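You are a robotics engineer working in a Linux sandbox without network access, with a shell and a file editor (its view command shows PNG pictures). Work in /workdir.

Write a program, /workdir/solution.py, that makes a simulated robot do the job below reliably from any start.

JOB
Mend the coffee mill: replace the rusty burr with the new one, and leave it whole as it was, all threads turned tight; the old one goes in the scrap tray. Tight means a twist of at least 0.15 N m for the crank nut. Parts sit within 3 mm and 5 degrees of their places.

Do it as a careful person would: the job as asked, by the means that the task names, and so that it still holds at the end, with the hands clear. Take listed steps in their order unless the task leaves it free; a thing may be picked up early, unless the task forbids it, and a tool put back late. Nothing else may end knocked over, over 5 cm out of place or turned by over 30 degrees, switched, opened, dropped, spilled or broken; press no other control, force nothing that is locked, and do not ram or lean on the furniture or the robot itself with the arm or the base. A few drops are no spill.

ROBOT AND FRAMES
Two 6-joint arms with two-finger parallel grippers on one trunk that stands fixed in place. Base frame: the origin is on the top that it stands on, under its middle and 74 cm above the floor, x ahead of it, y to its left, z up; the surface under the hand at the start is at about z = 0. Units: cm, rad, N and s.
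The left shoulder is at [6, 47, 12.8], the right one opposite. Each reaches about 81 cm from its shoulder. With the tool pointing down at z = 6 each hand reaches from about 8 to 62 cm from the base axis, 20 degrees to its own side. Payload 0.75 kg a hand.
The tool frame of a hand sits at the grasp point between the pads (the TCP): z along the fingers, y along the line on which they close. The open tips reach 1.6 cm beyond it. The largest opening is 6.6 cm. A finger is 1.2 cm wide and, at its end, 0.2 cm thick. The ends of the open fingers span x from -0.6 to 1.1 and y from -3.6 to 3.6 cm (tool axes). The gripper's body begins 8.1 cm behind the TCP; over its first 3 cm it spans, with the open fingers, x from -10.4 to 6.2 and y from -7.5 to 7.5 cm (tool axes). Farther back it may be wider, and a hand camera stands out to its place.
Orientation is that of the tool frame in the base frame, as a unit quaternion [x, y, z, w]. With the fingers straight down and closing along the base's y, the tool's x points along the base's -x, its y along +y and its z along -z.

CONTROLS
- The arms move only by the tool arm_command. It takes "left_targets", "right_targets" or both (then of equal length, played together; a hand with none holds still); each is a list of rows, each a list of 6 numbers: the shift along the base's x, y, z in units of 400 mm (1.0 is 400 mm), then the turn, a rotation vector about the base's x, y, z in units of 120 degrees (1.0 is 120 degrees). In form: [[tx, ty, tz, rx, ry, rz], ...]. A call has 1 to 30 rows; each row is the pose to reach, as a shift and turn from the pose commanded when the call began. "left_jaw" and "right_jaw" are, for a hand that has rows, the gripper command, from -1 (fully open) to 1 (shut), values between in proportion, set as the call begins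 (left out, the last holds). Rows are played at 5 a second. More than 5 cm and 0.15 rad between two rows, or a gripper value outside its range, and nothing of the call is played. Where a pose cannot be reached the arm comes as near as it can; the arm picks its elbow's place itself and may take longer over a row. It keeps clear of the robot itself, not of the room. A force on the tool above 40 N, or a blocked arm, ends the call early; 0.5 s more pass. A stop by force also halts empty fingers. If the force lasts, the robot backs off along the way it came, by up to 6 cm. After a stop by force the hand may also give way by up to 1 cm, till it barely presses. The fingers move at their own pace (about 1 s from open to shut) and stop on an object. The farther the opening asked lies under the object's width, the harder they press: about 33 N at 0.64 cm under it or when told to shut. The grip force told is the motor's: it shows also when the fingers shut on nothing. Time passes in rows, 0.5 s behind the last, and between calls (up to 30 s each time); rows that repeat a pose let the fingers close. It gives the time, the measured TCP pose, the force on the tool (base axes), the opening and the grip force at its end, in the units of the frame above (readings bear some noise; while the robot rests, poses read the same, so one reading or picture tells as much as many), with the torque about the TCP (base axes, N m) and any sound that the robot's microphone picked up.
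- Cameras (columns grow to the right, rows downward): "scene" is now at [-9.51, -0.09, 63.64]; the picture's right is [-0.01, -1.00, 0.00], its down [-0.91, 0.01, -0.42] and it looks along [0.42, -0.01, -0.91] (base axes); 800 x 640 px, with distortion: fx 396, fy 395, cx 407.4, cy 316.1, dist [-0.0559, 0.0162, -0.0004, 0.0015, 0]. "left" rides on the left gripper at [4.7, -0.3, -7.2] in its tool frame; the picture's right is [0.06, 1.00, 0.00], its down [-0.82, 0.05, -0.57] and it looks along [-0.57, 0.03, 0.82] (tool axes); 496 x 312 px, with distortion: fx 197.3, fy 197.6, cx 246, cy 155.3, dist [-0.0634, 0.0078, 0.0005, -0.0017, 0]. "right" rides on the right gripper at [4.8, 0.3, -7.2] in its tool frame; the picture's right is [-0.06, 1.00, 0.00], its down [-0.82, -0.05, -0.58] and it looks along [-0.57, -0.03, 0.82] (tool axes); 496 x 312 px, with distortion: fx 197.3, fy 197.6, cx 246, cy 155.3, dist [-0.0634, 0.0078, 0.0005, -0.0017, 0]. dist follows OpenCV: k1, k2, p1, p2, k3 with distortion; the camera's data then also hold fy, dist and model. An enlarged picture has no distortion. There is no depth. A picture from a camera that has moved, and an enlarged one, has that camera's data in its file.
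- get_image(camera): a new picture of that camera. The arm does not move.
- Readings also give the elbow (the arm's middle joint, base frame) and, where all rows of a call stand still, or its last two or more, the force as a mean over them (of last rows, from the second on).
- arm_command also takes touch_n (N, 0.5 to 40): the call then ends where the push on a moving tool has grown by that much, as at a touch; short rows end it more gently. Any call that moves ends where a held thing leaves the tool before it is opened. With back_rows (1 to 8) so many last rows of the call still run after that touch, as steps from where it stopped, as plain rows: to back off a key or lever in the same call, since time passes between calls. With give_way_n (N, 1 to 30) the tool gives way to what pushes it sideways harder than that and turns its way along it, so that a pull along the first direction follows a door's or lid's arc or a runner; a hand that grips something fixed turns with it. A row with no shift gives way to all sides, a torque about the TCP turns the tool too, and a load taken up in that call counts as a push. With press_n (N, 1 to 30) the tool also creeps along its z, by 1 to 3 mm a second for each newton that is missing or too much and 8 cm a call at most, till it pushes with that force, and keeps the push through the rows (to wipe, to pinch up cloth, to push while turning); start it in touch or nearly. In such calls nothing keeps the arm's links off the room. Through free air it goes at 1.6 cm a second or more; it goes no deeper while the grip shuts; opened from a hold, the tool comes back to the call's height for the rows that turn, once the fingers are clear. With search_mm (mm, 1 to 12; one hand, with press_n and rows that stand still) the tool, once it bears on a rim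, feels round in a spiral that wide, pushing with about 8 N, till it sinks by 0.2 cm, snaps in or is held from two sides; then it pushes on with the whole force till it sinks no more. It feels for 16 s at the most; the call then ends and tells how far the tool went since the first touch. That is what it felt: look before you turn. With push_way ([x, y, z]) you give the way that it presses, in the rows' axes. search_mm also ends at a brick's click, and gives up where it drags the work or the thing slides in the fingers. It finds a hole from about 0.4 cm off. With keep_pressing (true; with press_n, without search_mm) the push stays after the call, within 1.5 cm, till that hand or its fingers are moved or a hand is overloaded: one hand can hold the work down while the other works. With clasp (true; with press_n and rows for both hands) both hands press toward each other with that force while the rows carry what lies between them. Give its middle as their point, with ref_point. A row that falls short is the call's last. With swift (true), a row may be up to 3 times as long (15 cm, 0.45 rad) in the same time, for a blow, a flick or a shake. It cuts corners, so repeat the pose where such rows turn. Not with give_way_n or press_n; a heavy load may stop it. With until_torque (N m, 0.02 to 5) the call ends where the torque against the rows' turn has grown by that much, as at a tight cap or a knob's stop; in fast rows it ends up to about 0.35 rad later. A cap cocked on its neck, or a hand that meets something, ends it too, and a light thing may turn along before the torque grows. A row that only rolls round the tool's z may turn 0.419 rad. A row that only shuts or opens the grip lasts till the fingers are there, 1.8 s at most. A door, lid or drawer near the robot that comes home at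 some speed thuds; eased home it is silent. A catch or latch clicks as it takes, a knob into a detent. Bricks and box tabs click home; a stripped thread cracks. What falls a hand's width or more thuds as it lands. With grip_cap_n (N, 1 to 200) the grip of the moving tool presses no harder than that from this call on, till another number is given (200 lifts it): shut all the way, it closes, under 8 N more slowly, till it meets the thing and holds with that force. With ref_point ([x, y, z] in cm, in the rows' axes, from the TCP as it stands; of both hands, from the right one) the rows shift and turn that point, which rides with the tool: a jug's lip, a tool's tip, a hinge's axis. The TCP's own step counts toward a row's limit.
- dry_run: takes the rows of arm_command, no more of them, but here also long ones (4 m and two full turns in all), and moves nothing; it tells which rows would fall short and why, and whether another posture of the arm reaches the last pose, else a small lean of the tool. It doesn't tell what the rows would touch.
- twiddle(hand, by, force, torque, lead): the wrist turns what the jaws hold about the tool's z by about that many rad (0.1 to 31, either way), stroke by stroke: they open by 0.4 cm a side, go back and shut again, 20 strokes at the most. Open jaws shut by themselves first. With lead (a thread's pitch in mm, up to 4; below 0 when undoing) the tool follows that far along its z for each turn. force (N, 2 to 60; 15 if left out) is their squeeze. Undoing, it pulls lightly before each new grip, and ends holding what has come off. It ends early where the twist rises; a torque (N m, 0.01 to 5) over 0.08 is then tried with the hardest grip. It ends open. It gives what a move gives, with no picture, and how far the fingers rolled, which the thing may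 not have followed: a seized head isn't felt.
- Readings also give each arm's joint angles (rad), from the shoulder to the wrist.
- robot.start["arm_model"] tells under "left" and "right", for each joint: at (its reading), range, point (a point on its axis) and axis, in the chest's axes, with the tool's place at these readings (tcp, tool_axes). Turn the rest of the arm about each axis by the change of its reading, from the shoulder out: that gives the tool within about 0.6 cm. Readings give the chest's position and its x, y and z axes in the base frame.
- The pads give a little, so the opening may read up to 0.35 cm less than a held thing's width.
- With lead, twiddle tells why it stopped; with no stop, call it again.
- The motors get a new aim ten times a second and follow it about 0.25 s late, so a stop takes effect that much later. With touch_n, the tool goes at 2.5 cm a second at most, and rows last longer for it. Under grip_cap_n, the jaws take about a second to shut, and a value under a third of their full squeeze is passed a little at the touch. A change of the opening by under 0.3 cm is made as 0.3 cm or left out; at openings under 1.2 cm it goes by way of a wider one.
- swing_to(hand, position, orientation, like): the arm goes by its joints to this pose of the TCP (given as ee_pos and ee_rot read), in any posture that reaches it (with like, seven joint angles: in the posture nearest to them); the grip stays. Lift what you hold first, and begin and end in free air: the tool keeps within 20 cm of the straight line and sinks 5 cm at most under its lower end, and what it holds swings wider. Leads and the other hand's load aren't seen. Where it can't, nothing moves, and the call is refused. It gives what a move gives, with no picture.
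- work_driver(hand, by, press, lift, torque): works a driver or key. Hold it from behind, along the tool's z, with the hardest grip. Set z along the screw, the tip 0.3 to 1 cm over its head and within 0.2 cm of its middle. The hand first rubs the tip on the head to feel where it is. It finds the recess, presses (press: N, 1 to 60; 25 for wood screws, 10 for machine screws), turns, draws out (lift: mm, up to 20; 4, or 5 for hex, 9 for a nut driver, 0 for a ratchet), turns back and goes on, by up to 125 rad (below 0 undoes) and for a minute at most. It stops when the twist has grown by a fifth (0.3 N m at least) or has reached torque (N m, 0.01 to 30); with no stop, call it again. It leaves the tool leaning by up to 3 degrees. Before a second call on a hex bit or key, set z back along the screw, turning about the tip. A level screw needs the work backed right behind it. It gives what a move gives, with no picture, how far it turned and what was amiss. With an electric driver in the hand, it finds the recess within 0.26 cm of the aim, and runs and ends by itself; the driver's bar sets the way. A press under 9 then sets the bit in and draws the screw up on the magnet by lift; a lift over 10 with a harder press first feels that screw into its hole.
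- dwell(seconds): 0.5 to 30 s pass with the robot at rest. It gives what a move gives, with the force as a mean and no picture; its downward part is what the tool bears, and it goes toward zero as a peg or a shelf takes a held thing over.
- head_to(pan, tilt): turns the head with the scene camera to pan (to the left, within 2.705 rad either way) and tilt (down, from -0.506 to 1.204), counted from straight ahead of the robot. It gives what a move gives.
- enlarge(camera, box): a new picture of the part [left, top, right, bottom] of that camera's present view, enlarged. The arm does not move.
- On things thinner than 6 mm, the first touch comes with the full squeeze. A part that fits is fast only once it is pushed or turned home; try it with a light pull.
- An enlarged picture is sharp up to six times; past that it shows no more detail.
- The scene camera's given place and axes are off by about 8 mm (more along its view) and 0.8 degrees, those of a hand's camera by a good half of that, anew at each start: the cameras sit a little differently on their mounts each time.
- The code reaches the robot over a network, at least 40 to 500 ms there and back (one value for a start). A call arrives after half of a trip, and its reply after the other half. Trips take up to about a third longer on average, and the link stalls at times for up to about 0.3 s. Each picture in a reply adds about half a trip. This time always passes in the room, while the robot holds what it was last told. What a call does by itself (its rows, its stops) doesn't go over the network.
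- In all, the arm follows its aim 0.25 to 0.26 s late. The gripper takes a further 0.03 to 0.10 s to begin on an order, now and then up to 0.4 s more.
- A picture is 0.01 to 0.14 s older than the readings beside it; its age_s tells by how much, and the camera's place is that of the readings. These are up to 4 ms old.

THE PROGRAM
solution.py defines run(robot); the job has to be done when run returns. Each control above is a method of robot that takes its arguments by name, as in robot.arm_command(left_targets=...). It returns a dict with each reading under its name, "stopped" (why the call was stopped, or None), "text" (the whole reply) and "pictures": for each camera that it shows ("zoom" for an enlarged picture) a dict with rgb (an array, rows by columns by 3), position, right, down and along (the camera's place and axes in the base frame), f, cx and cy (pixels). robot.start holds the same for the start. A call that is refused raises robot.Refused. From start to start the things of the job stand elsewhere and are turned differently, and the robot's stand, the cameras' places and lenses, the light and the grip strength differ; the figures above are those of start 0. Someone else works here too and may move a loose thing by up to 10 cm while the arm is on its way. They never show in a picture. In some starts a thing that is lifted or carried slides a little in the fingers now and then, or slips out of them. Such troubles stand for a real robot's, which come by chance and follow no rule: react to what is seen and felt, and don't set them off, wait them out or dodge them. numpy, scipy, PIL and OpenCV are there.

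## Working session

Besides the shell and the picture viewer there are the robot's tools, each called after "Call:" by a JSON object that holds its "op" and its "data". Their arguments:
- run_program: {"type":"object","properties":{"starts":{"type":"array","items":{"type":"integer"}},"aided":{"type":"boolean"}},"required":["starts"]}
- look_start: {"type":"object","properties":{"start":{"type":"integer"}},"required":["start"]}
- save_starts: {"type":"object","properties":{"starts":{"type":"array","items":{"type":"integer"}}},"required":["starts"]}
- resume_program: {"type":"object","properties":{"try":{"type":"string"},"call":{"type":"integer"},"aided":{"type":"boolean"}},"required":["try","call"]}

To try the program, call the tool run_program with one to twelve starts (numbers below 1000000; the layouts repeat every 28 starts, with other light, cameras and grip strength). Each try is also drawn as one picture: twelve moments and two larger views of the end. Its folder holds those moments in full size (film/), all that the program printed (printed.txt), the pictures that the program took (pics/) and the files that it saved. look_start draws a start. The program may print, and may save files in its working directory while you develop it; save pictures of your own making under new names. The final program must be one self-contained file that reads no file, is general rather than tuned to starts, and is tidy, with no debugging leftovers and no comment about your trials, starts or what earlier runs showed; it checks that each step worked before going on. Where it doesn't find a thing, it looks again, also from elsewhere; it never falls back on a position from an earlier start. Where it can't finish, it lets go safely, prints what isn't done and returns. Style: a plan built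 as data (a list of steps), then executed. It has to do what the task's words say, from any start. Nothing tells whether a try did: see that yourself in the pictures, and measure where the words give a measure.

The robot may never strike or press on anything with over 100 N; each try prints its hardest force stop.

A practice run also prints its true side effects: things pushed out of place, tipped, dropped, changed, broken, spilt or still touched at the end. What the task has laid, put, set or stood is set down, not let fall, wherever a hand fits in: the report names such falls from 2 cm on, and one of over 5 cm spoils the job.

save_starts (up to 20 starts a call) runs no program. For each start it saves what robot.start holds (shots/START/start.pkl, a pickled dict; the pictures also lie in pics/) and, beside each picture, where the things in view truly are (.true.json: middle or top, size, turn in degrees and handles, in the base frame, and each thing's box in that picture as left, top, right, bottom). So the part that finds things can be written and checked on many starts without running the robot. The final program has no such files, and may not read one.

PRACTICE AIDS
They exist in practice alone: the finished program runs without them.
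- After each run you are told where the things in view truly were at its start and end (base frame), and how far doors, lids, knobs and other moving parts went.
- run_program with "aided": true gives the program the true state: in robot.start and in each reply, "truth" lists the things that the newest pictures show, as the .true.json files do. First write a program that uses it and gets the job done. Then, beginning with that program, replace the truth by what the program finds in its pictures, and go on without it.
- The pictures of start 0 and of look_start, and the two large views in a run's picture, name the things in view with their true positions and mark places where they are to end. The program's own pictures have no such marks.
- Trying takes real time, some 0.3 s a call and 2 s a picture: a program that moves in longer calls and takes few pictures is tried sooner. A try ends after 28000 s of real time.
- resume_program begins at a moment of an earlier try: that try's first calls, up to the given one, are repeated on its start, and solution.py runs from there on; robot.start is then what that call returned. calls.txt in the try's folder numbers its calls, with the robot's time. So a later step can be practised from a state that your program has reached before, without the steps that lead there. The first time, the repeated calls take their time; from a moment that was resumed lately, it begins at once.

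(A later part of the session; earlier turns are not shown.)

```bash
cd /workdir && cat models.py
```

```text
# ---------------------------------------------------------------- shapes (cm)

PLATE_Z = 7.27
TIP_Z = 17.14
KNOB_REACH = 4.6
MILL_FOOT = [(x, y, z) for x in (-6.7, 6.7) for y in (-6.7, 6.7) for z in (0, 1)]
MILL_BODY = [(x, y, z) for x in (-6.1, 6.1) for y in (-6.1, 6.1) for z in (0, PLATE_Z)]
SPINDLE = [(x, y, z) for x in (-1, 1) for y in (-1, 1) for z in (PLATE_Z, 18)]
KNOB = [(1.08, 0.7), (1.49, 1.1), (2.7, 1.1), (3.11, 0.69)]
CRANK_ARM = [(x, z) for x in (-0.62, 0.62) for z in (0.2, 0.66)]
CRANK_LEAN = rigid((0, 0, 0.056), (-0.047, 0, 0))
DOWN = rigid(turn=(0, np.pi, 0))


def solid(y, corners, count=16):
    """Points on circles (z, radius) about an upright axis at this y."""
    angles = np.arange(count) * 2 * np.pi / count
    return np.array([(r * np.cos(a), y + r * np.sin(a), z) for z, r in corners for a in angles])


def finger_outline(tool, opening):
    edges = (((0.918, 0.272, 1.367), (1.4, 1.281, -1.0), 25),
             ((-1.736, 0.452, -3.0), (-0.093, -0.003, 1.533), 30),
             ((0.053, -0.002, 1.535), (0.736, 0.005, 1.543), 8))
    curves = []
    for a, b, count in edges:
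        a, b = np.add(a, (0, opening / 2, 0)), np.add(b, (0, opening / 2, 0))
        curves += [line("dark", tool, a, b, count), line("dark", tool, b * (1, -1, 1), a * (1, -1, 1), count)]
    return curves


def cover_fingers(shot, tool, opening):
    finger = np.array([(0.88, 0, 1.55), (0.92, 0.27, 1.37), (1.8, 2.2, -3),
                       (-0.09, 0, 1.53), (-1.74, 0.45, -3), (-1.74, 2.5, -3)])
    for side in (1, -1):
        shot.cover(carry(tool, (finger + (0, opening / 2, 0)) * (1, side, 1)))


def hand_points(opening):
    """Points on the fingers, the lower part of the gripper's body and the camera, in the tool frame."""
    levels = ((1.6, 0.6, 0.2), (0, 1.0, 0.9), (-1.5, 1.4, 1.6), (-3, 1.8, 2.5), (-5.5, 2.0, 3.5))
    fingers = [(x * wide, side * (opening / 2 + y * thick), z)
               for z, wide, thick in levels for x in (-1, 0, 1) for y in (0, 1) for side in (-1, 1)]
    return np.vstack([fingers, grid((8.3, 2.075), (7.5, 1.875), (0, 1)) + (-2.1, 0, -8.1),
                      grid((8.3, 4.15), (7.5, 7.5), (0, 1)) + (-2.1, 0, -11.1), grid((1.3, 1.3), (2, 2), (0, 1)) + (4.8, 0, -7.1)])


def body_outline(mill, hopper):
    """The mill's two plates against the work top."""
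    eye, bevel, curves = inv(mill)[:3, 3], 0.25, []
    for half, low, high, other_z, other_half in ((5.99, 6.43, PLATE_Z, 0.3, 6.75), (6.61, 0, 1.0, 7.0, 6.15)):
        for quarter in range(4):
            side = mill @ placed((0, 0, 0), quarter * np.pi / 2)
            z = low + bevel if inv(side)[0, 3] > half else high - bevel
            edge = line("teal", side, (half - bevel, half - 0.3, z), (half - bevel, 0.3 - half, z), 40, swell=bevel)
            sight = carry(inv(mill), edge.points) - eye
            sight = sight[:, :2] / sight[:, 2:]
            edge.seen = np.abs(eye[:2] + sight * (other_z - eye[2])).max(axis=1) > other_half
            if hopper:
                edge.seen &= np.linalg.norm(eye[:2] + sight * (12.6 - eye[2]), axis=1) > 4.55
            curves.append(edge)
    return curves


def tip_outline(mill):
    """The threaded end of the spindle."""
    return [circle("any", mill, 0.298, TIP_Z, 24), circle("any", mill, 0.395, 16.98, 24, -1),
            *flanks("any", mill, (15.9, 0.395), (16.98, 0.395), 8)]


def teeth(kind, pose, inner, outer, z, near=False):
    """An edge of a disc with twelve pointed teeth; near keeps the flanks that face the camera."""
    a = np.arange(1, 26) * np.pi / 12
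    corners = np.column_stack([np.cos(a), np.sin(a)]) * np.where(np.arange(25) % 2, inner, outer)[:, None]
    runs = np.repeat(corners[:-1] - corners[1:], 2, axis=0)
    points = np.repeat(corners[1:], 2, axis=0) + runs * np.tile([0.3, 0.7], 24)[:, None]
    seen = np.sum((inv(pose)[:2, 3] - points) * runs[:, ::-1] * (-1, 1), axis=1) > 0 if near else True
    return Curve(kind, carry(pose, np.insert(points, 2, z, axis=1)), unit(runs) @ pose[:3, :2].T, seen)


def flutes(pose, radius, depth, z, twist):
    """The near side of an edge with twelve rounded teeth."""
    def at(a):
        return np.column_stack([np.cos(a + twist), np.sin(a + twist)]) * (radius - depth * np.cos(12 * a))[:, None]

    a = (np.arange(72) + 0.5) * np.pi / 36
    seen = unit(at(a)) @ unit(inv(pose)[:2, 3]) > 0.2
    runs = unit(at(a - 0.01) - at(a + 0.01)) @ pose[:3, :2].T
    return Curve("any", carry(pose, np.insert(at(a), 2, z, axis=1)), runs, seen, 1.5)


def bore(pose, z):
    return [circle("any", pose, 0.572, z, 32), circle("any", pose, 0.452, z - 0.12, 24, weight=0.5)]


def rim(pose):
    return [circle("brass", pose, 4.295, 5.52, 80, -1, swell=0.08), circle("any", pose, 4.295, 4.6, 80, 1, swell=0.08)]


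def nut_outline(pose):
    return [circle("any", pose, 1.204, 1.7, 48, 1), circle("any", pose, 1.246, 1.68, 48, -1),
            circle("any", pose, 0.444, 1.7, 32), circle("any", pose, 1.26, 0.42, 48, 1, weight=0.5)]


def crank_outline(pose):
    """The crank, leaning towards its knob as it does when it rests."""
    pose = pose @ CRANK_LEAN
    knob = pose @ rigid((0, KNOB_REACH, 0))
    return [circle("any", pose, 1.178, 1.39, 48), circle("any", pose, 1.19, 0.0, 48, 1, weight=0.5), *bore(pose, 1.4),
            line("any", pose, (0.63, 3.4, 0.6), (0.63, 1.4, 0.6), 12),
            line("any", pose, (-0.63, 1.4, 0.6), (-0.63, 3.4, 0.6), 12),
            circle("warm", knob, 1.1, 2.32, 32, -1, False), circle("any", knob, 0.7, 3.06, 24, 0, False, weight=0.5)]


def clamped_crank_outline(pose):
    """What shows of the crank under the tight nut."""
    return [line("any", pose, (0.638, 3.4, 0.766), (0.638, 1.5, 0.766), 16),
            line("any", pose, (-0.638, 1.5, 0.766), (-0.638, 3.4, 0.766), 16),
            circle("warm", pose @ rigid((0, KNOB_REACH, 0)), 0.84, 2.513, 32, -1, False, swell=0.3)]


def ring_outline(pose):
    return [teeth("any", pose, 1.642, 1.904, 0.98), teeth("dark", pose, 1.642, 1.904, 0.015, near=True), *bore(pose, 1.0)]


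def sleeve_outline(pose):
    return [circle("any", pose, 0.9, 1.78, 48), circle("any", pose, 0.89, 0.0, 48, 1), *bore(pose, 1.8),
            *flanks("any", pose, (0.1, 0.9), (1.7, 0.9), 6)]


def hopper_outline(pose):
    curves = [circle("any", pose, 0.867, 4.39, 32), circle("any", pose, 2.04, 2.54, 48), *bore(pose, 4.4), *rim(pose)]
    for third in (1, 3, 5):
        spoke = pose @ placed((0, 0, 3.77), third * np.pi / 3)
        curves += [line("any", spoke, (1.1, 0.18, 0), (2.8, 0.18, 0), 10), line("any", spoke, (2.8, -0.18, 0), (1.1, -0.18, 0), 10)]
    return curves


def worn_burr_outline(pose):
    return [circle("any", pose, 0.886, 2.97, 48), circle("warm", pose, 1.855, 0.0, 64, 1), *bore(pose, 3.0)]


def sharp_burr_outline(pose):
    return [circle("any", pose, 0.886, 2.97, 48), *bore(pose, 3.0),
            flutes(pose, 1.796, 0.141, 0.02, 0), flutes(pose, 1.027, 0.085, 1.66, 0.313)]


class Part:
    """A piece of the mill, with its frame at the foot of its bore.

    outline, colour: how it looks when it stands. seat: the height of its foot on the mill.
    height, width: of its hub. grip: the TCP's height over its foot in a grip.
    period: the turn after which it looks the same, if it is not round. profile: its (z, radius) corners.
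    falls: the other ways it can lie, each with its turns about x and y in degrees, and the point
    (y, z) and the width at which it is then gripped.
    """

    def __init__(self, name, outline, colour, seat, height, width, grip, period, profile, falls):
        self.name, self.outline, self.colour, self.period, self.falls = name, outline, colour, period, falls
        self.seat, self.height, self.width, self.grip = seat, height, width, grip
        self.crank = name == "crank"
        self.bodies = [(0, profile)] + [(KNOB_REACH, KNOB)] * self.crank
        self.hull = np.vstack([solid(y, corners) for y, corners in self.bodies])
        self.place = self.fall = self.home_yaw = None
        self.tumbled, self.decoys = False, []

    def middle(self):
        """The point under its middle, on the work top or on the mill's plate."""
        x, y, z = carry(self.place, self.hull.mean(axis=0))
        return np.array([x, y, PLATE_Z * (z > PLATE_Z)])

    def pieces(self):
        """The convex pieces of its shape."""
        pieces = [solid(y, pair) for y, corners in self.bodies for pair in zip(corners, corners[1:])]
        return pieces + [[(x, y, z) for x, z in CRANK_ARM for y in (0, 5)]] * self.crank

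    def contains(self, points):
        """Which of these points, given in its own frame, lie inside it."""
        x, y, z = np.moveaxis(points, -1, 0)
        inside = self.crank & (np.abs(x) < 0.59) & (np.abs(y - 2.6) < 2.6) & (np.abs(z - 0.43) < 0.2)
        for middle, corners in self.bodies:
            inside |= np.hypot(x, y - middle) < np.interp(z, *np.transpose(corners), 0, 0) - 0.03
        return inside

    def shape_outline(self, pose):
        """The edges of its shape that the camera sees, however it lies."""
        curves = [circle("any", pose, 0.5, z, 14) for z in (0, self.bodies[0][1][-1][0]) if z <= self.height]
        curves += [line("any", pose, (x, 1.2, z), (x, 5, z), 10) for x, z in CRANK_ARM if self.crank]
        for y, corners in self.bodies:
            body = pose @ rigid((0, y, 0))
            curves += [circle("any", body, r, z, 24 if r < 2 else 48) for z, r in corners]
            for low, high in zip(corners, corners[1:]):
                if high[0] > low[0]:
                    curves += flanks("any", body, low, high, 3 if high[0] < low[0] + 0.75 else 8)
        points = carry(inv(pose), np.concatenate([c.points for c in curves]))
        rays = points[:, None] + unit(inv(pose)[:3, 3] - points)[:, None] * np.geomspace(0.15, 7, 14)[:, None]
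        clear = ~self.contains(rays).any(axis=1)
        for curve, seen in zip(curves, np.split(clear, np.cumsum([len(c.points) for c in curves]))):
            curve.seen = curve.seen & seen
        return curves


def make_parts():
    hub, falls = [(1.66, 1.08), (1.66, 0.9), (3.0, 0.9)], [(112, 0, 0, 2.5, 1.9), (180, 0, 0, 0.3, 3.7)]
    return {row[0]: Part(*row) for row in (
        ("nut", nut_outline, is_brass, 15.87, 1.7, 2.5, 1.9, None,
         [(0, 0.78), (0.41, 0.78), (0.41, 1.27), (1.7, 1.27)], [(90, 0, 0, 1.05, 2.5), (180, 0, 0, 1.0, 2.5)]),
        ("crank", crank_outline, is_steel, 14.47, 1.4, 2.4, 1.85, 2 * np.pi,
         [(0, 1.19), (1.4, 1.19)], [(0, 90, 4.6, 2.1, 2.2), (0, -90, 4.6, 2.1, 2.2), (20, 180, 0, 0.6, 2.4)]),
        ("ring", ring_outline, is_iron, 13.47, 1.0, 3.8, 1.72, np.pi / 6,
         [(0, 1.8), (1.0, 1.8)], []),
        ("sleeve", sleeve_outline, is_steel, 11.67, 1.8, 1.8, 2.05, None,
         [(0, 0.9), (1.8, 0.9)], [(90, 0, 0, 0.9, 1.8)]),
        ("hopper", hopper_outline, is_brass, PLATE_Z, 4.4, 1.8, 5.2, 2 * np.pi / 3,
         [(0, 2.22), (2.7, 2.22), (4.67, 4.37), (5.6, 4.37)], [(68, 0, 0, 4.1, 1.8), (180, 0, 0, 1.0, 4.4)]),
        ("rusty burr", worn_burr_outline, is_rust, PLATE_Z, 3.0, 1.8, 3.75, None, [(0, 1.87), *hub], falls),
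        ("new burr", sharp_burr_outline, is_steel, PLATE_Z, 3.0, 1.8, 3.75, np.pi / 6, [(0, 1.58), (0, 1.87), *hub], falls))}


# ---------------------------------------------------------------- finding things

CELL = 0.4
MAP = np.stack(np.meshgrid(np.arange(-6, 50, CELL), np.arange(-56, 56, CELL), indexing="ij"), axis=-1)


def refine(shot, outline, guess, pivot, doubt, start=None, reaches=(5, 3, 2, 2)):
    """Fits a pose in the camera's frame. doubt is the covariance of the guess's nudge."""
    root = np.linalg.cholesky(doubt)
    start = None if start is None else np.linalg.solve(root, start)
    fit = Fit(lambda u: [(shot, c) for c in outline(nudged(guess, root @ u, pivot))], np.ones(6), start, reaches)
    fit.nudge, fit.doubt = root @ fit.x, root @ np.linalg.inv(fit.info) @ root.T
    fit.pose = nudged(guess, fit.nudge, pivot)
    return fit


def peaks(points, scores, apart, count):
    """The indices of the best points that lie apart from each other."""
    scores, found = scores.copy(), []
    while len(found) < count and scores.max() > 0:
        found.append(int(np.argmax(scores)))
        scores[np.linalg.norm(points - points[found[-1]], axis=1) < apart] = 0
    return found


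def likeness(shot, colour, points, shifts):
    """For each shift, the share of the points that it lays on this colour, and how much the light varies there."""
    shares, changes = [], []
    for some in np.array_split(shifts, len(shifts) // 20000 + 1):
        uv = shot.project(points[:, None] + some)
        seen, colours = shot.within(uv), shot.colours(uv)
        shares.append(np.sum(colour(colours) * seen, axis=0) / np.maximum(seen.sum(axis=0), len(points) / 2))
        changes.append(ramp(light(colours).std(axis=0), 0.02, 0.08) * seen.mean(axis=0))
    return np.concatenate(shares), np.concatenate(changes)


def standing_fits(shot, part, guess, reach, spread, turn):
    """Fits of the part within reach (x, y, z) and turn of a guess in the camera's frame."""
    pixel, axes, wide = np.linalg.norm(carry(guess, (0, 0, part.height))) / shot.f, guess[:3, :3], max(reach) > 1
    shifts = grid((reach[0], 1.5 * pixel), (reach[1], 1.5 * pixel), (reach[2], 0.12))
    face = carry(guess, solid(0, [(part.height, 0.285 + 0.23 * part.width)], 10))
    scores = 0.05 * likeness(shot, part.colour, face, shifts @ axes.T)[0]
    if wide:
        hole = carry(guess, solid(0, [(part.height, 0.1), (part.height, 0.75)], 5))
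        busy = likeness(shot, part.colour, hole, shifts @ axes.T)[1]
        shifts, scores, busy = (each[(scores > 0.015) | (busy > 0.7)] for each in (shifts, scores, busy))
        ground = carry(guess, solid(0, [(part.height / 2, part.hull[:, 0].max() + 1.2)], 10))
        scores = 4 * scores - 0.2 * likeness(shot, part.colour, ground, shifts @ axes.T)[0] + 0.2 * busy
        best = np.argsort(-scores)[:30000]
        shifts, scores = shifts[best], scores[best]
    if not len(shifts):
        return []
    scores += shift_scores(shot, [c for c in part.outline(guess) if not part.period or c.round], shifts @ axes.T)
    yaws = grid((min(turn, part.period / 2), 0.05))[:, 0] if part.period else [0.0]
    near, fits = grid((2 * pixel, pixel), (2 * pixel, pixel), (0, 1)) @ axes.T, []
    for index in peaks(shifts, scores, 0.3, 6 if wide else 3):
        tries = []
        for yaw in yaws:
            pose = guess @ placed(shifts[index], yaw)
            score = shift_scores(shot, part.outline(pose), near)
            tries.append((score.max(), rigid(near[np.argmax(score)]) @ pose))
        pose = max(tries, key=lambda t: t[0])[1]
        start = np.r_[0, 0, shifts[index, 2], 0, 0, 0]
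        fit = refine(shot, part.outline, pose @ rigid(-start[:3]), part.height, np.diag(np.square(spread)), start, (3, 2, 2))
        fit.fall = None
        fits.append(fit)
    return fits


def find_part(shot, part, guess, reach, spread, turn):
    return max(standing_fits(shot, part, guess, reach, spread, turn), key=lambda fit: fit.support, default=None)


def find_clamped_crank(shot, seat):
    """Fits the crank's turn about its seat, which is given in the camera's frame."""
    near = grid((0.06, 0.06), (0.06, 0.06), (0, 1)) @ seat[:3, :3].T
    guess = max((seat @ placed((0, 0, 0), yaw) for yaw in np.arange(-np.pi, np.pi, 0.03)),
                key=lambda pose: shift_scores(shot, clamped_crank_outline(pose), near).max())
    return refine(shot, clamped_crank_outline, guess, 0, np.diag(np.square([0.03, 0.03, 0.05, 0.005, 0.005, 0.1])))


def filling(shot, part, pose):
    """How much more the picture differs from its ground just inside the part's shape than just outside."""
    mask = np.zeros(shot.clear.shape, np.uint8)
    for piece in part.pieces():
        cv2.fillConvexPoly(mask, cv2.convexHull(np.int32(np.round(shot.project(carry(pose, piece))))), 1)
    depth = cv2.distanceTransform(mask, cv2.DIST_L2, 3) - cv2.distanceTransform(1 - mask, cv2.DIST_L2, 3)
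    inner, outer, ground = (np.log(shot.rgb[(np.abs(depth - at) < width) & (shot.clear > 0)] + 0.04)
                            for at, width in ((3.5, 2.5), (-3.5, 2.5), (-12, 8)))
    if min(len(inner), len(outer), len(ground)) < 20:
        return 0.0

    def strange(colours):
        change = colours - np.median(ground, axis=0)
        return np.mean(np.maximum(ramp(change.std(axis=1), 0.015, 0.04), ramp(np.abs(change.mean(axis=1) + 0.2), 0.55, 0.8)))

    return strange(inner) - strange(outer)


def fallen_fits(shot, part, point, reach, fall):
    """Fits of the part, fallen that way within reach of a point of the work top."""
    view = inv(shot.pose)
    pixel = np.linalg.norm(carry(view, point)) / shot.f
    cells = grid((reach, 2.5 * pixel), (reach, 2.5 * pixel), (0, 1))
    y, corners = part.bodies[-1]
    core = np.array([0, y, np.average([z for z, _ in corners], weights=[r ** 2 for _, r in corners])])
    rest = rigid(turn=(np.radians(fall[0]), 0, 0)) @ rigid(turn=(0, np.radians(fall[1]), 0)) @ rigid(-core)
    rest = raised(rest, -carry(rest, part.hull)[:, 2].min())
    patch = unit(grid((1, 1), (1, 1), (0, 1))) * 0.6 * max(r for _, r in corners)
    shares, changes = likeness(shot, is_brass if part.crank else part.colour, carry(view, point + carry(rest, core) + patch), cells @ view[:3, :3].T)
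    scores = shares + 0.5 * changes
    best = np.argsort(-scores)[:6000]
    shifts, fits = cells[best[scores[best] > 0.3]], []
    if not len(shifts):
        return fits
    yaws = np.linspace(0, 2 * np.pi, 48 if part.crank else 1 if fall[0] == 180 else 24, endpoint=False)
    outlines = [[curve.thinned(2) for curve in part.shape_outline(view @ placed(point, yaw) @ rest)] for yaw in yaws]
    scores = np.concatenate([shift_scores(shot, curves, shifts @ view[:3, :3].T, 2) for curves in outlines])
    tries = np.array([(*shift[:2], np.cos(yaw), np.sin(yaw)) for yaw in yaws for shift in shifts])
    for x, y, cos, sin in tries[peaks(tries, scores, 0.8, 5)]:
        fit = refine(shot, lambda pose: part.shape_outline(pose @ rest), view @ placed(point + (x, y, 0), np.arctan2(sin, cos)),
                     0, np.diag(np.square([0.3, 0.3, 0.2, 0.015, 0.015, 0.12])), None, (4, 3, 3, 2))
        fit.pose, fit.fall = fit.pose @ rest, fall
        fits.append(fit)
    return fits


def find_loose(shot, part, point, reach):
    """Fits of a loose part within reach of a point of the work top, the best first."""
    view = inv(shot.pose)
    coarse = shot.coarser(np.linalg.norm(carry(view, point)) / 0.06)
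    fits = standing_fits(shot, part, view @ placed(point), (reach, reach, 0), [0.3, 0.3, 0.25, 0.01, 0.01, 0.1], np.pi)
    for fall in part.falls * part.tumbled:
        fits += fallen_fits(coarse, part, np.asarray(point, float), reach, fall)
    fits = [fit for fit in fits if fit.support > 15]
    for fit in fits:
        fit.score = fit.share + 0.5 * filling(coarse, part, fit.pose)
    return sorted(fits, key=lambda fit: -fit.score)


def fit_mount(shot, opening, given):
    """The true pose of a hand's camera in its tool frame, from the outline of the fingers."""
    def mount(x):
        return rigid(x[:3]) @ given @ rigid(turn=x[3:])

    shifts = grid((1.2, 0.06), (1.2, 0.06), (0, 1))
    shift = shifts[np.argmax(shift_scores(shot, finger_outline(inv(given), opening), shifts, 3))]
    fit = Fit(lambda x: [(shot, c) for c in finger_outline(inv(mount(x)), opening)],
              [0.4] * 3 + [0.006] * 3, np.r_[-given[:3, :3] @ shift, 0, 0, 0], (14, 10, 8, 5, 3, 2, 2))
    return mount(fit.x)


def find_mill(shot, outline, guess, doubt):
    """Fits the mill, searching as far round the guess as its doubt asks: first its plates, then its lean."""
    def best(starts, reaches):
        fits = [refine(shot, outline, guess, 12, doubt, start, reaches) for start in starts]
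        return max(fits, key=lambda fit: fit.support * fit.share)

    plates = np.array([[1, 0, 0, 0, -7, 0], [0, 1, 0, 7, 0, 0], [0, 0, 0, 0, 0, 1]])
    spread = plates @ doubt @ plates.T
    sigma = np.sqrt(np.diag(spread))
    if sigma[:2].max() < 0.25:
        return best([None], (6, 4, 3, 2, 2))
    step = 4 * np.linalg.norm(carry(guess, (0, 0, PLATE_Z))) / shot.f
    shifts = grid((min(3.5 * sigma[0], 12), step), (min(3.5 * sigma[1], 12), step), (0, 1))
    tries, scores = [], []
    for yaw in grid((min(3 * sigma[2], 0.75), 0.06))[:, 0]:
        curves = [c.thinned(4) for c in outline(guess @ placed((0, 0, 0), yaw)) if len(c.points) >= 40]
        scores.append(shift_scores(shot, curves, shifts @ guess[:3, :3].T, 5) + 1e-6)
        tries.append(shifts + (0, 0, yaw))
    tries = np.concatenate(tries)
    fit = best(tries[peaks(tries * (1, 1, 6), np.concatenate(scores), 0.7, 5)] @ inv(spread) @ plates @ doubt,
               (14, 10, 8, 6, 4, 3, 2, 2))
    if fit.share > 0.8 or doubt[3, 3] < 0.01 ** 2:
        return fit
    return best([fit.nudge + (7 * b, -7 * a, 0, a, b, 0) for a, b in grid((0.08, 0.04), (0.08, 0.04))], (10, 8, 6, 4, 3, 2, 2))


def top_view(shot, z, image=None):
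    """The picture, or an image made from it, on the cells of the map, taken to lie at height z."""
    uv = shot.project(carry(inv(shot.pose), np.dstack([MAP, np.full(MAP.shape[:2], z)])))
    return cv2.remap(shot.rgb if image is None else image, np.float32(uv), None, cv2.INTER_LINEAR)


def cells_of(points):
    """The row and the column of the map under each point."""
    cells = np.int32(np.round((points[..., :2] - MAP[0, 0]) / CELL))
    return np.clip(cells[..., 0], 0, MAP.shape[0] - 1), np.clip(cells[..., 1], 0, MAP.shape[1] - 1)


def overlap(heights, points):
    """How deep the points reach into what stands on the map."""
    heights = heights[cells_of(points)]
    return np.sqrt(np.sum(np.clip(heights - points[..., 2], 0, 1) * (heights > 0), axis=-1))


def mill_in_scene(shot, hopper):
    """The mill's place from its teal plate and, if that is on it, its brass hopper; or None."""
    def outline(mill):
        return body_outline(mill, hopper) + rim(mill @ rigid((0, 0, PLATE_Z))) * hopper

    likeness = cv2.GaussianBlur(is_teal(top_view(shot, PLATE_Z)), (0, 0), 4 / CELL)
    if hopper:
        likeness *= cv2.GaussianBlur(is_brass(top_view(shot, 12.9)), (0, 0), 3 / CELL)
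    guess = inv(shot.pose) @ rigid((*MAP.reshape(-1, 2)[np.argmax(likeness)], 0))
    fit = find_mill(shot, outline, guess, np.diag(np.square([2, 2, 0.5, 0.015, 0.015, 0.25])))
    mill = shot.pose @ fit.pose
    return placed(carry(mill, (0, 0, 8)) * (1, 1, 0), yaw_of(mill)) if fit.share > 0.4 else None


def largest_patch(mask):
    """The convex hull of the mask's largest patch."""
    labels, hull = cv2.connectedComponents(np.uint8(mask))[1], np.zeros(mask.shape, np.uint8)
    if labels.any():
        cells = np.argwhere(labels == np.argmax(np.bincount(labels.ravel())[1:]) + 1)
        cv2.fillConvexPoly(hull, cv2.convexHull(np.int32(cells[:, ::-1])), 1)
    return hull > 0


def tray_in_scene(shot):
    """The middle of the red scrap tray's floor and whether a thing lies in it; or None."""
    colours = top_view(shot, 2.0)
    tray = largest_patch(cv2.morphologyEx(np.uint8(is_red(colours) > 0.5), cv2.MORPH_CLOSE, np.ones((5, 5))))
    if tray.sum() * CELL ** 2 < 120:
        return None
    thing = (distance_transform_edt(tray) * CELL > 1.3) & (redness(colours) < 0.75) & (light(colours) < 0.58)
    thing = cv2.morphologyEx(np.uint8(thing), cv2.MORPH_OPEN, np.ones((2, 2)))
    return np.r_[cv2.minAreaRect(np.float32(MAP[tray]))[0], 0.4], thing.sum() * CELL ** 2 > 4.5


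def bare_cells(shot, covered, dark):
    """Where the picture shows bare work top; the answers for covered and for dark cells are given."""
    colours = cv2.blur(top_view(shot, 0), (2, 2))
    bare = (np.abs(warmth(colours)) < 0.22) & (greenness(colours) > -0.11)
    bare = np.where(top_view(shot, 0, shot.clear) == 0, covered, np.where(light(colours) < 0.4, dark, bare))
    return cv2.medianBlur(np.uint8(bare), 3) > 0


def widened(image, radius):
    size = 2 * round(radius / CELL) + 1
    return cv2.dilate(np.float32(image), cv2.getStructuringElement(cv2.MORPH_ELLIPSE, (size, size)))


def detail(shot):
    """How much fine detail the picture shows round each cell of the map."""
    fine = light(np.abs(cv2.GaussianBlur(shot.rgb, (0, 0), 1) - cv2.GaussianBlur(shot.rgb, (0, 0), 2.5)))
    return top_view(shot, 1, cv2.GaussianBlur(fine * shot.clear, (0, 0), 4))
```

```bash
cd /workdir && cat arm.py
```

```text
# ---------------------------------------------------------------- the arms

JOINTS = [0, 1, 3, 4, 5, 6]
ARM_LENGTH = 59.0
HAND_LENGTH = 20.0


class Mishap(Exception):
    """Something did not go as expected."""


def between(a, b, pace, turn_pace, least=1):
    """Evenly spaced poses after a, up to b."""
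    step = gap(b, a)
    count = max(least, int(np.ceil(max(np.linalg.norm(step[:3]) / pace, np.linalg.norm(step[3:]) / turn_pace))))
    return [moved(a, step * (i + 1) / count) for i in range(count)]


def upright(point, yaw=0.0):
    """A tool pose with the fingers down; the camera looks from behind towards yaw."""
    return placed(point, yaw) @ DOWN


def tool_pose(reply, name):
    return rigid(reply[name + "_ee_pos"], Rotation.from_quat(reply[name + "_ee_rot"]).as_rotvec())


def rows_of(steps):
    return (np.array(steps) / np.repeat([40, np.radians(120)], 3)).tolist()


class Arm:
    """Moves one arm through true poses, allowing for its joints' offsets, sag and friction."""

    def __init__(self, robot, name):
        self.robot, self.name, self.side = robot, name, 1 if name == "left" else -1
        self.model = robot.start["arm_model"][name]
        self.chest = rigid(robot.start["chest position"])
        self.shoulder = carry(self.chest, self.model["point"][1])
        self.offsets, self.trim, self.way = np.zeros(6), np.zeros(6), np.zeros(6)
        self.note(robot.start)
        self.sync()

    def note(self, reply):
        self.last, key = reply, self.name + "_"
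        self.read = tool_pose(reply, self.name)
        self.angles = np.array(reply[key + "joint angles"])[JOINTS]
        self.opening = reply[key + "opening"]
        return reply

    def chain(self, angles):
        """The tool's pose at these angles, and how it shifts and turns for one rad of each joint."""
        pose, axes, points = self.chest, [], []
        for i, angle in zip(JOINTS, angles):
            axis, point = unit(np.array(self.model["axis"][i])), np.array(self.model["point"][i])
            axes.append(pose[:3, :3] @ axis)
            points.append(carry(pose, point))
            pose = pose @ rigid(point, axis * (angle - self.model["at"][i])) @ rigid(-point)
        pose = pose @ rigid(self.model["tcp"], Rotation.from_matrix(np.transpose(self.model["tool_axes"])).as_rotvec())
        return pose, np.vstack([np.cross(axes, pose[:3, 3] - points).T, np.transpose(axes)])

    def bias(self, angles, offsets):
        """What takes a pose as it is read to the true one."""
        return self.chain(angles + offsets)[0] @ inv(self.chain(angles)[0])

    @property
    def pose(self):
        return self.bias(self.angles, self.offsets) @ self.read

    def yaw(self, pose):
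        """The yaw of a tool pose, counted within the wrist's range."""
        x, y = pose[:2, 3] - self.shoulder[:2]
        return np.arctan2(y, x) + wrap(yaw_of(pose @ DOWN) - np.arctan2(y, x))

    def ceiling(self, pose):
        """How high the TCP gets over the place of this pose, with the fingers down."""
        room = ARM_LENGTH ** 2 - np.sum((pose[:2, 3] - self.shoulder[:2]) ** 2)
        return self.shoulder[2] - HAND_LENGTH + np.sqrt(max(room, 0))

    def lead(self, slopes, way):
        """How far each joint's aim must lie from it, to move that way against weight and friction."""
        reach = np.linalg.norm(slopes[:2, 0])
        middle = np.array([0, -0.52 * reach, -5, 0, 0, 0])
        friction = np.array([2.5, 2 + 0.42 * reach, 6, 2.5, 5, 3.5])
        return (middle + friction * way) / 1000 + self.trim

    def resting_aim(self):
        """The command that keeps the arm where it is."""
        slopes = self.chain(self.angles)[1]
        return moved(self.read, slopes @ self.lead(slopes, 0))

    def sync(self):
        """Makes the commanded pose a known one."""
        self.aim = self.resting_aim()
        self.note(self.robot.swing_to(hand=self.name, position=self.aim[:3, 3].tolist(),
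                                      orientation=Rotation.from_matrix(self.aim[:3, :3]).as_quat().tolist(),
                                      like=self.last[self.name + "_joint angles"]))

    def command(self, steps, opening=None, **options):
        """Plays shifts and turns from the commanded pose; tells whether all were played."""
        if opening is not None:
            options[self.name + "_jaw"] = float(np.clip(1 - opening / 3.3, -1, 1))
        options[self.name + "_targets"] = rows_of(steps)
        stopped = self.note(self.robot.arm_command(**options))["stopped"]
        if "out of reach" in self.last["text"]:
            self.sync()
            raise Mishap(f"the {self.name} hand falls short")
        self.aim = self.resting_aim() if stopped else moved(self.aim, steps[-1])
        if stopped and not ("until_torque" in options and "torque" in stopped):
            raise Mishap(stopped)
        return not stopped

    def trace(self, path):
        """For each true pose of a path: the pose as it would read, the joints' angles and their slopes."""
        angles, residue = self.angles, gap(self.read, self.chain(self.angles)[0])
        for pose in path:
            for _ in range(2):
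                read = inv(self.bias(angles, self.offsets)) @ pose
                end, slopes = self.chain(angles)
                angles = angles + np.clip(np.linalg.solve(slopes, gap(read, end) - residue), -0.3, 0.3)
            yield read, angles, slopes

    def room(self, angles):
        """How far each joint is from the end of its range; the wrist is not to be straightened."""
        low, high = np.array(self.model["range"])[JOINTS].T
        low[4] = 0.2
        return np.minimum(angles - low, high - angles)

    def reaches(self, path):
        """Tells whether the arm can follow the path with room to spare."""
        reads, angles, _ = zip(*self.trace(path))
        if np.any(self.room(np.array(angles)) < np.minimum(0.1, self.room(self.angles) - 0.08)):
            return False
        steps = [gap(read, self.aim) for read in reads[::-(len(reads) // 20 + 1)][::-1]]
        return "short" not in self.robot.dry_run(**{self.name + "_targets": rows_of(steps)})["text"]

    def follow(self, path, rest=True, **options):
        """Moves through true poses, one a row. With rest, each joint ends in the middle of its friction."""
        mark, aims = self.angles, [self.aim]
        for read, angles, slopes in self.trace(path):
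            turned = np.abs(angles - mark) > 0.003
            self.way = np.where(turned, np.sign(angles - mark), self.way)
            mark = np.where(turned, angles, mark)
            aims += between(aims[-1], moved(read, slopes @ self.lead(slopes, self.way)), 4.9, 0.145)
        aims = aims[1:] + aims[-1:]
        if rest:
            self.way = np.zeros(6)
            aims.append(moved(read, slopes @ self.lead(slopes, 0)))
        while aims:
            turns = np.abs([self.yaw(aim) - self.yaw(self.aim) for aim in aims[:30]])
            count = int(np.argmax(turns > 2.8)) or len(turns)
            self.command([gap(aim, self.aim) for aim in aims[:count]], **options)
            aims = aims[count:]

    def line(self, a, b, pace):
        """Poses after a, up to b, turning the way that the wrist allows."""
        turn = self.yaw(b) - self.yaw(a)
        unturned = moved(b, np.r_[0, 0, 0, 0, 0, -turn])
        poses = between(a, unturned, pace, 0.12, max(1, int(np.ceil(abs(turn) / 0.125))))
        return [moved(pose, np.r_[0, 0, 0, 0, 0, turn * (i + 1) / len(poses)]) for i, pose in enumerate(poses)]

    def go(self, *poses, pace=3.0, **options):
        path = [self.pose]
        for pose in poses:
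            path += self.line(path[-1], pose, pace)
        self.follow(path[1:], **options)

    def settle(self, goal, within, tries=6):
        """Comes at the goal again and again, every joint moving, till it is within so much of it."""
        for count in range(tries):
            miss, slopes = gap(goal, self.pose), self.chain(self.angles)[1]
            if np.linalg.norm(miss[:2]) < within and abs(miss[2]) < 2.5 * within:
                return
            if count:
                share = 0.25 + 0.5 * ramp(np.linalg.norm(miss[:3]), 0.2, 0.5)
                self.trim = np.clip(self.trim + share * np.linalg.solve(slopes, np.clip(miss, -0.6, 0.6)), -0.02, 0.02)
            back = moved(goal, -slopes @ [0.010, 0, 0.02, 0.012, -0.025, 0.012])
            self.follow([*between(self.pose, back, 3, 0.12), back, *between(back, goal, 9, 9, 3)])

    def lower(self, goal, pace):
        """Goes down to the goal, and on by what it falls short."""
        self.go(goal, pace=pace)
        short = self.pose[2, 3] - goal[2, 3]
        if short > 0.12:
            self.go(raised(goal, -min(short, 0.35)))

    def roll(self, angle, rise=0.0, pace=0.3, **options):
        """Turns the last joint alone, anticlockwise as seen from above."""
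        count = int(np.ceil(abs(angle) / pace))
        whole = np.r_[0, 0, rise, -self.aim[:3, 2] * angle]
        return self.command([whole * min(i + 1, count) / count for i in range(count + 1)], **options)

    def jaws(self, opening, **options):
        self.command(np.zeros((2, 6)), opening=opening, **options)


class Hand(Arm):
    """An arm with its camera. Each sight of the mill improves joint offsets, camera mount and the mill's place."""

    def __init__(self, robot, name):
        super().__init__(robot, name)
        self.lens = Shot(robot.start["pictures"][name])
        self.mount = fit_mount(self.lens, self.opening, inv(tool_pose(robot.start, name)) @ self.lens.pose)
        self.mill, self.stand = np.eye(4), np.zeros(3)
        self.doubt = np.diag(np.square([0.015, 0.015, 0.02, 0.035, 0.035, 0.035, 0, 0, 0] + [0.04] * 3 + [0.006] * 3))
        self.part = self.hold = self.width = self.lay = None

    def expect(self, mill):
        """Takes the scene camera's word for where the mill stands."""
        self.mill, self.stand = mill, np.r_[mill[:2, 3], yaw_of(mill)]
        self.doubt[6:9] = self.doubt[:, 6:9] = 0
        self.doubt[6:9, 6:9] = np.diag(np.square([1.1, 1.1, 0.012]))

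    def holds(self):
        return self.part is not None and abs(self.opening - self.width) < 0.45

    def look(self, points, margin):
        """A picture from the hand of these points and a margin round them, with the camera's true pose."""
        points = carry(inv(self.pose @ self.mount), points)
        box = self.lens.box_round(points, margin)
        shot = Shot(self.robot.enlarge(camera=self.name, box=box)["pictures"]["zoom"], self.lens.top)
        shot.pose = self.pose @ self.mount
        cover_fingers(shot, inv(self.mount), self.opening)
        return shot

    def sight(self, shot, outline, least, shifted):
        """Fits the mill in a picture just taken; tells whether at least this share of its outline was there."""
        def seen(state):
            camera = self.bias(self.angles, state[:6]) @ self.read @ rigid(state[9:12], state[12:]) @ self.mount
            return inv(camera) @ placed((*state[6:8], 0), state[8]) @ rigid((0, 0, 12))

        state = np.r_[self.offsets, self.stand, np.zeros(6)]
        doubt = self.doubt + np.diag(np.square([0.0004] * 6 + ([4, 4, 0.25] if shifted else [0.03, 0.03, 0.002]) + [0] * 6))
        middle = seen(state)
        slopes = np.column_stack([gap(inv(middle) @ seen(state + 1e-4 * e), np.eye(4)) / 1e-4 for e in np.eye(15)])
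        prior = slopes @ doubt @ slopes.T + np.diag(np.square([0.03] * 3 + [0.002] * 3))
        fit = find_mill(shot, outline, middle @ rigid((0, 0, -12)), prior)
        if fit.share < least or fit.support < (60 if shifted and np.linalg.norm(fit.nudge[:2]) > 0.3 else 15):
            return False
        gain = doubt @ slopes.T @ inv(prior)
        self.offsets, self.stand, shift, turn = np.split(state + gain @ fit.nudge, [6, 9, 12])
        self.mount = rigid(shift, turn) @ self.mount
        self.doubt = doubt - gain @ (prior - fit.doubt) @ gain.T
        shot.pose = self.pose @ self.mount
        mill = shot.pose @ fit.pose
        self.mill = placed(carry(mill, (0, 0, 15)) - (0, 0, 15), yaw_of(mill))
        return True

    def route(self, goal):
        """The way up, across and down to the goal, high over the mill where it leads near it."""
        start, hang = self.pose, max(1.6, *carry(self.hold, self.part.hull)[:, 2]) if self.part else 1.6
        across = self.line(start, goal, 3.0)
        near = min(np.linalg.norm(pose[:2, 3] - self.mill[:2, 3]) for pose in [start, *across]) < 13.5
        level = hang + (TIP_Z + 1.8 if near else 7.0)
        path = [start.copy(), *across]
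        for pose in path:
            pose[2, 3] = min(max(pose[2, 3], level), self.ceiling(pose))
        return [*between(start, path[0], 3, 0.12), *path[1:], *between(path[-1], goal, 3, 0.12)]

    def travel(self, goal, **options):
        self.follow(self.route(goal), **options)
```

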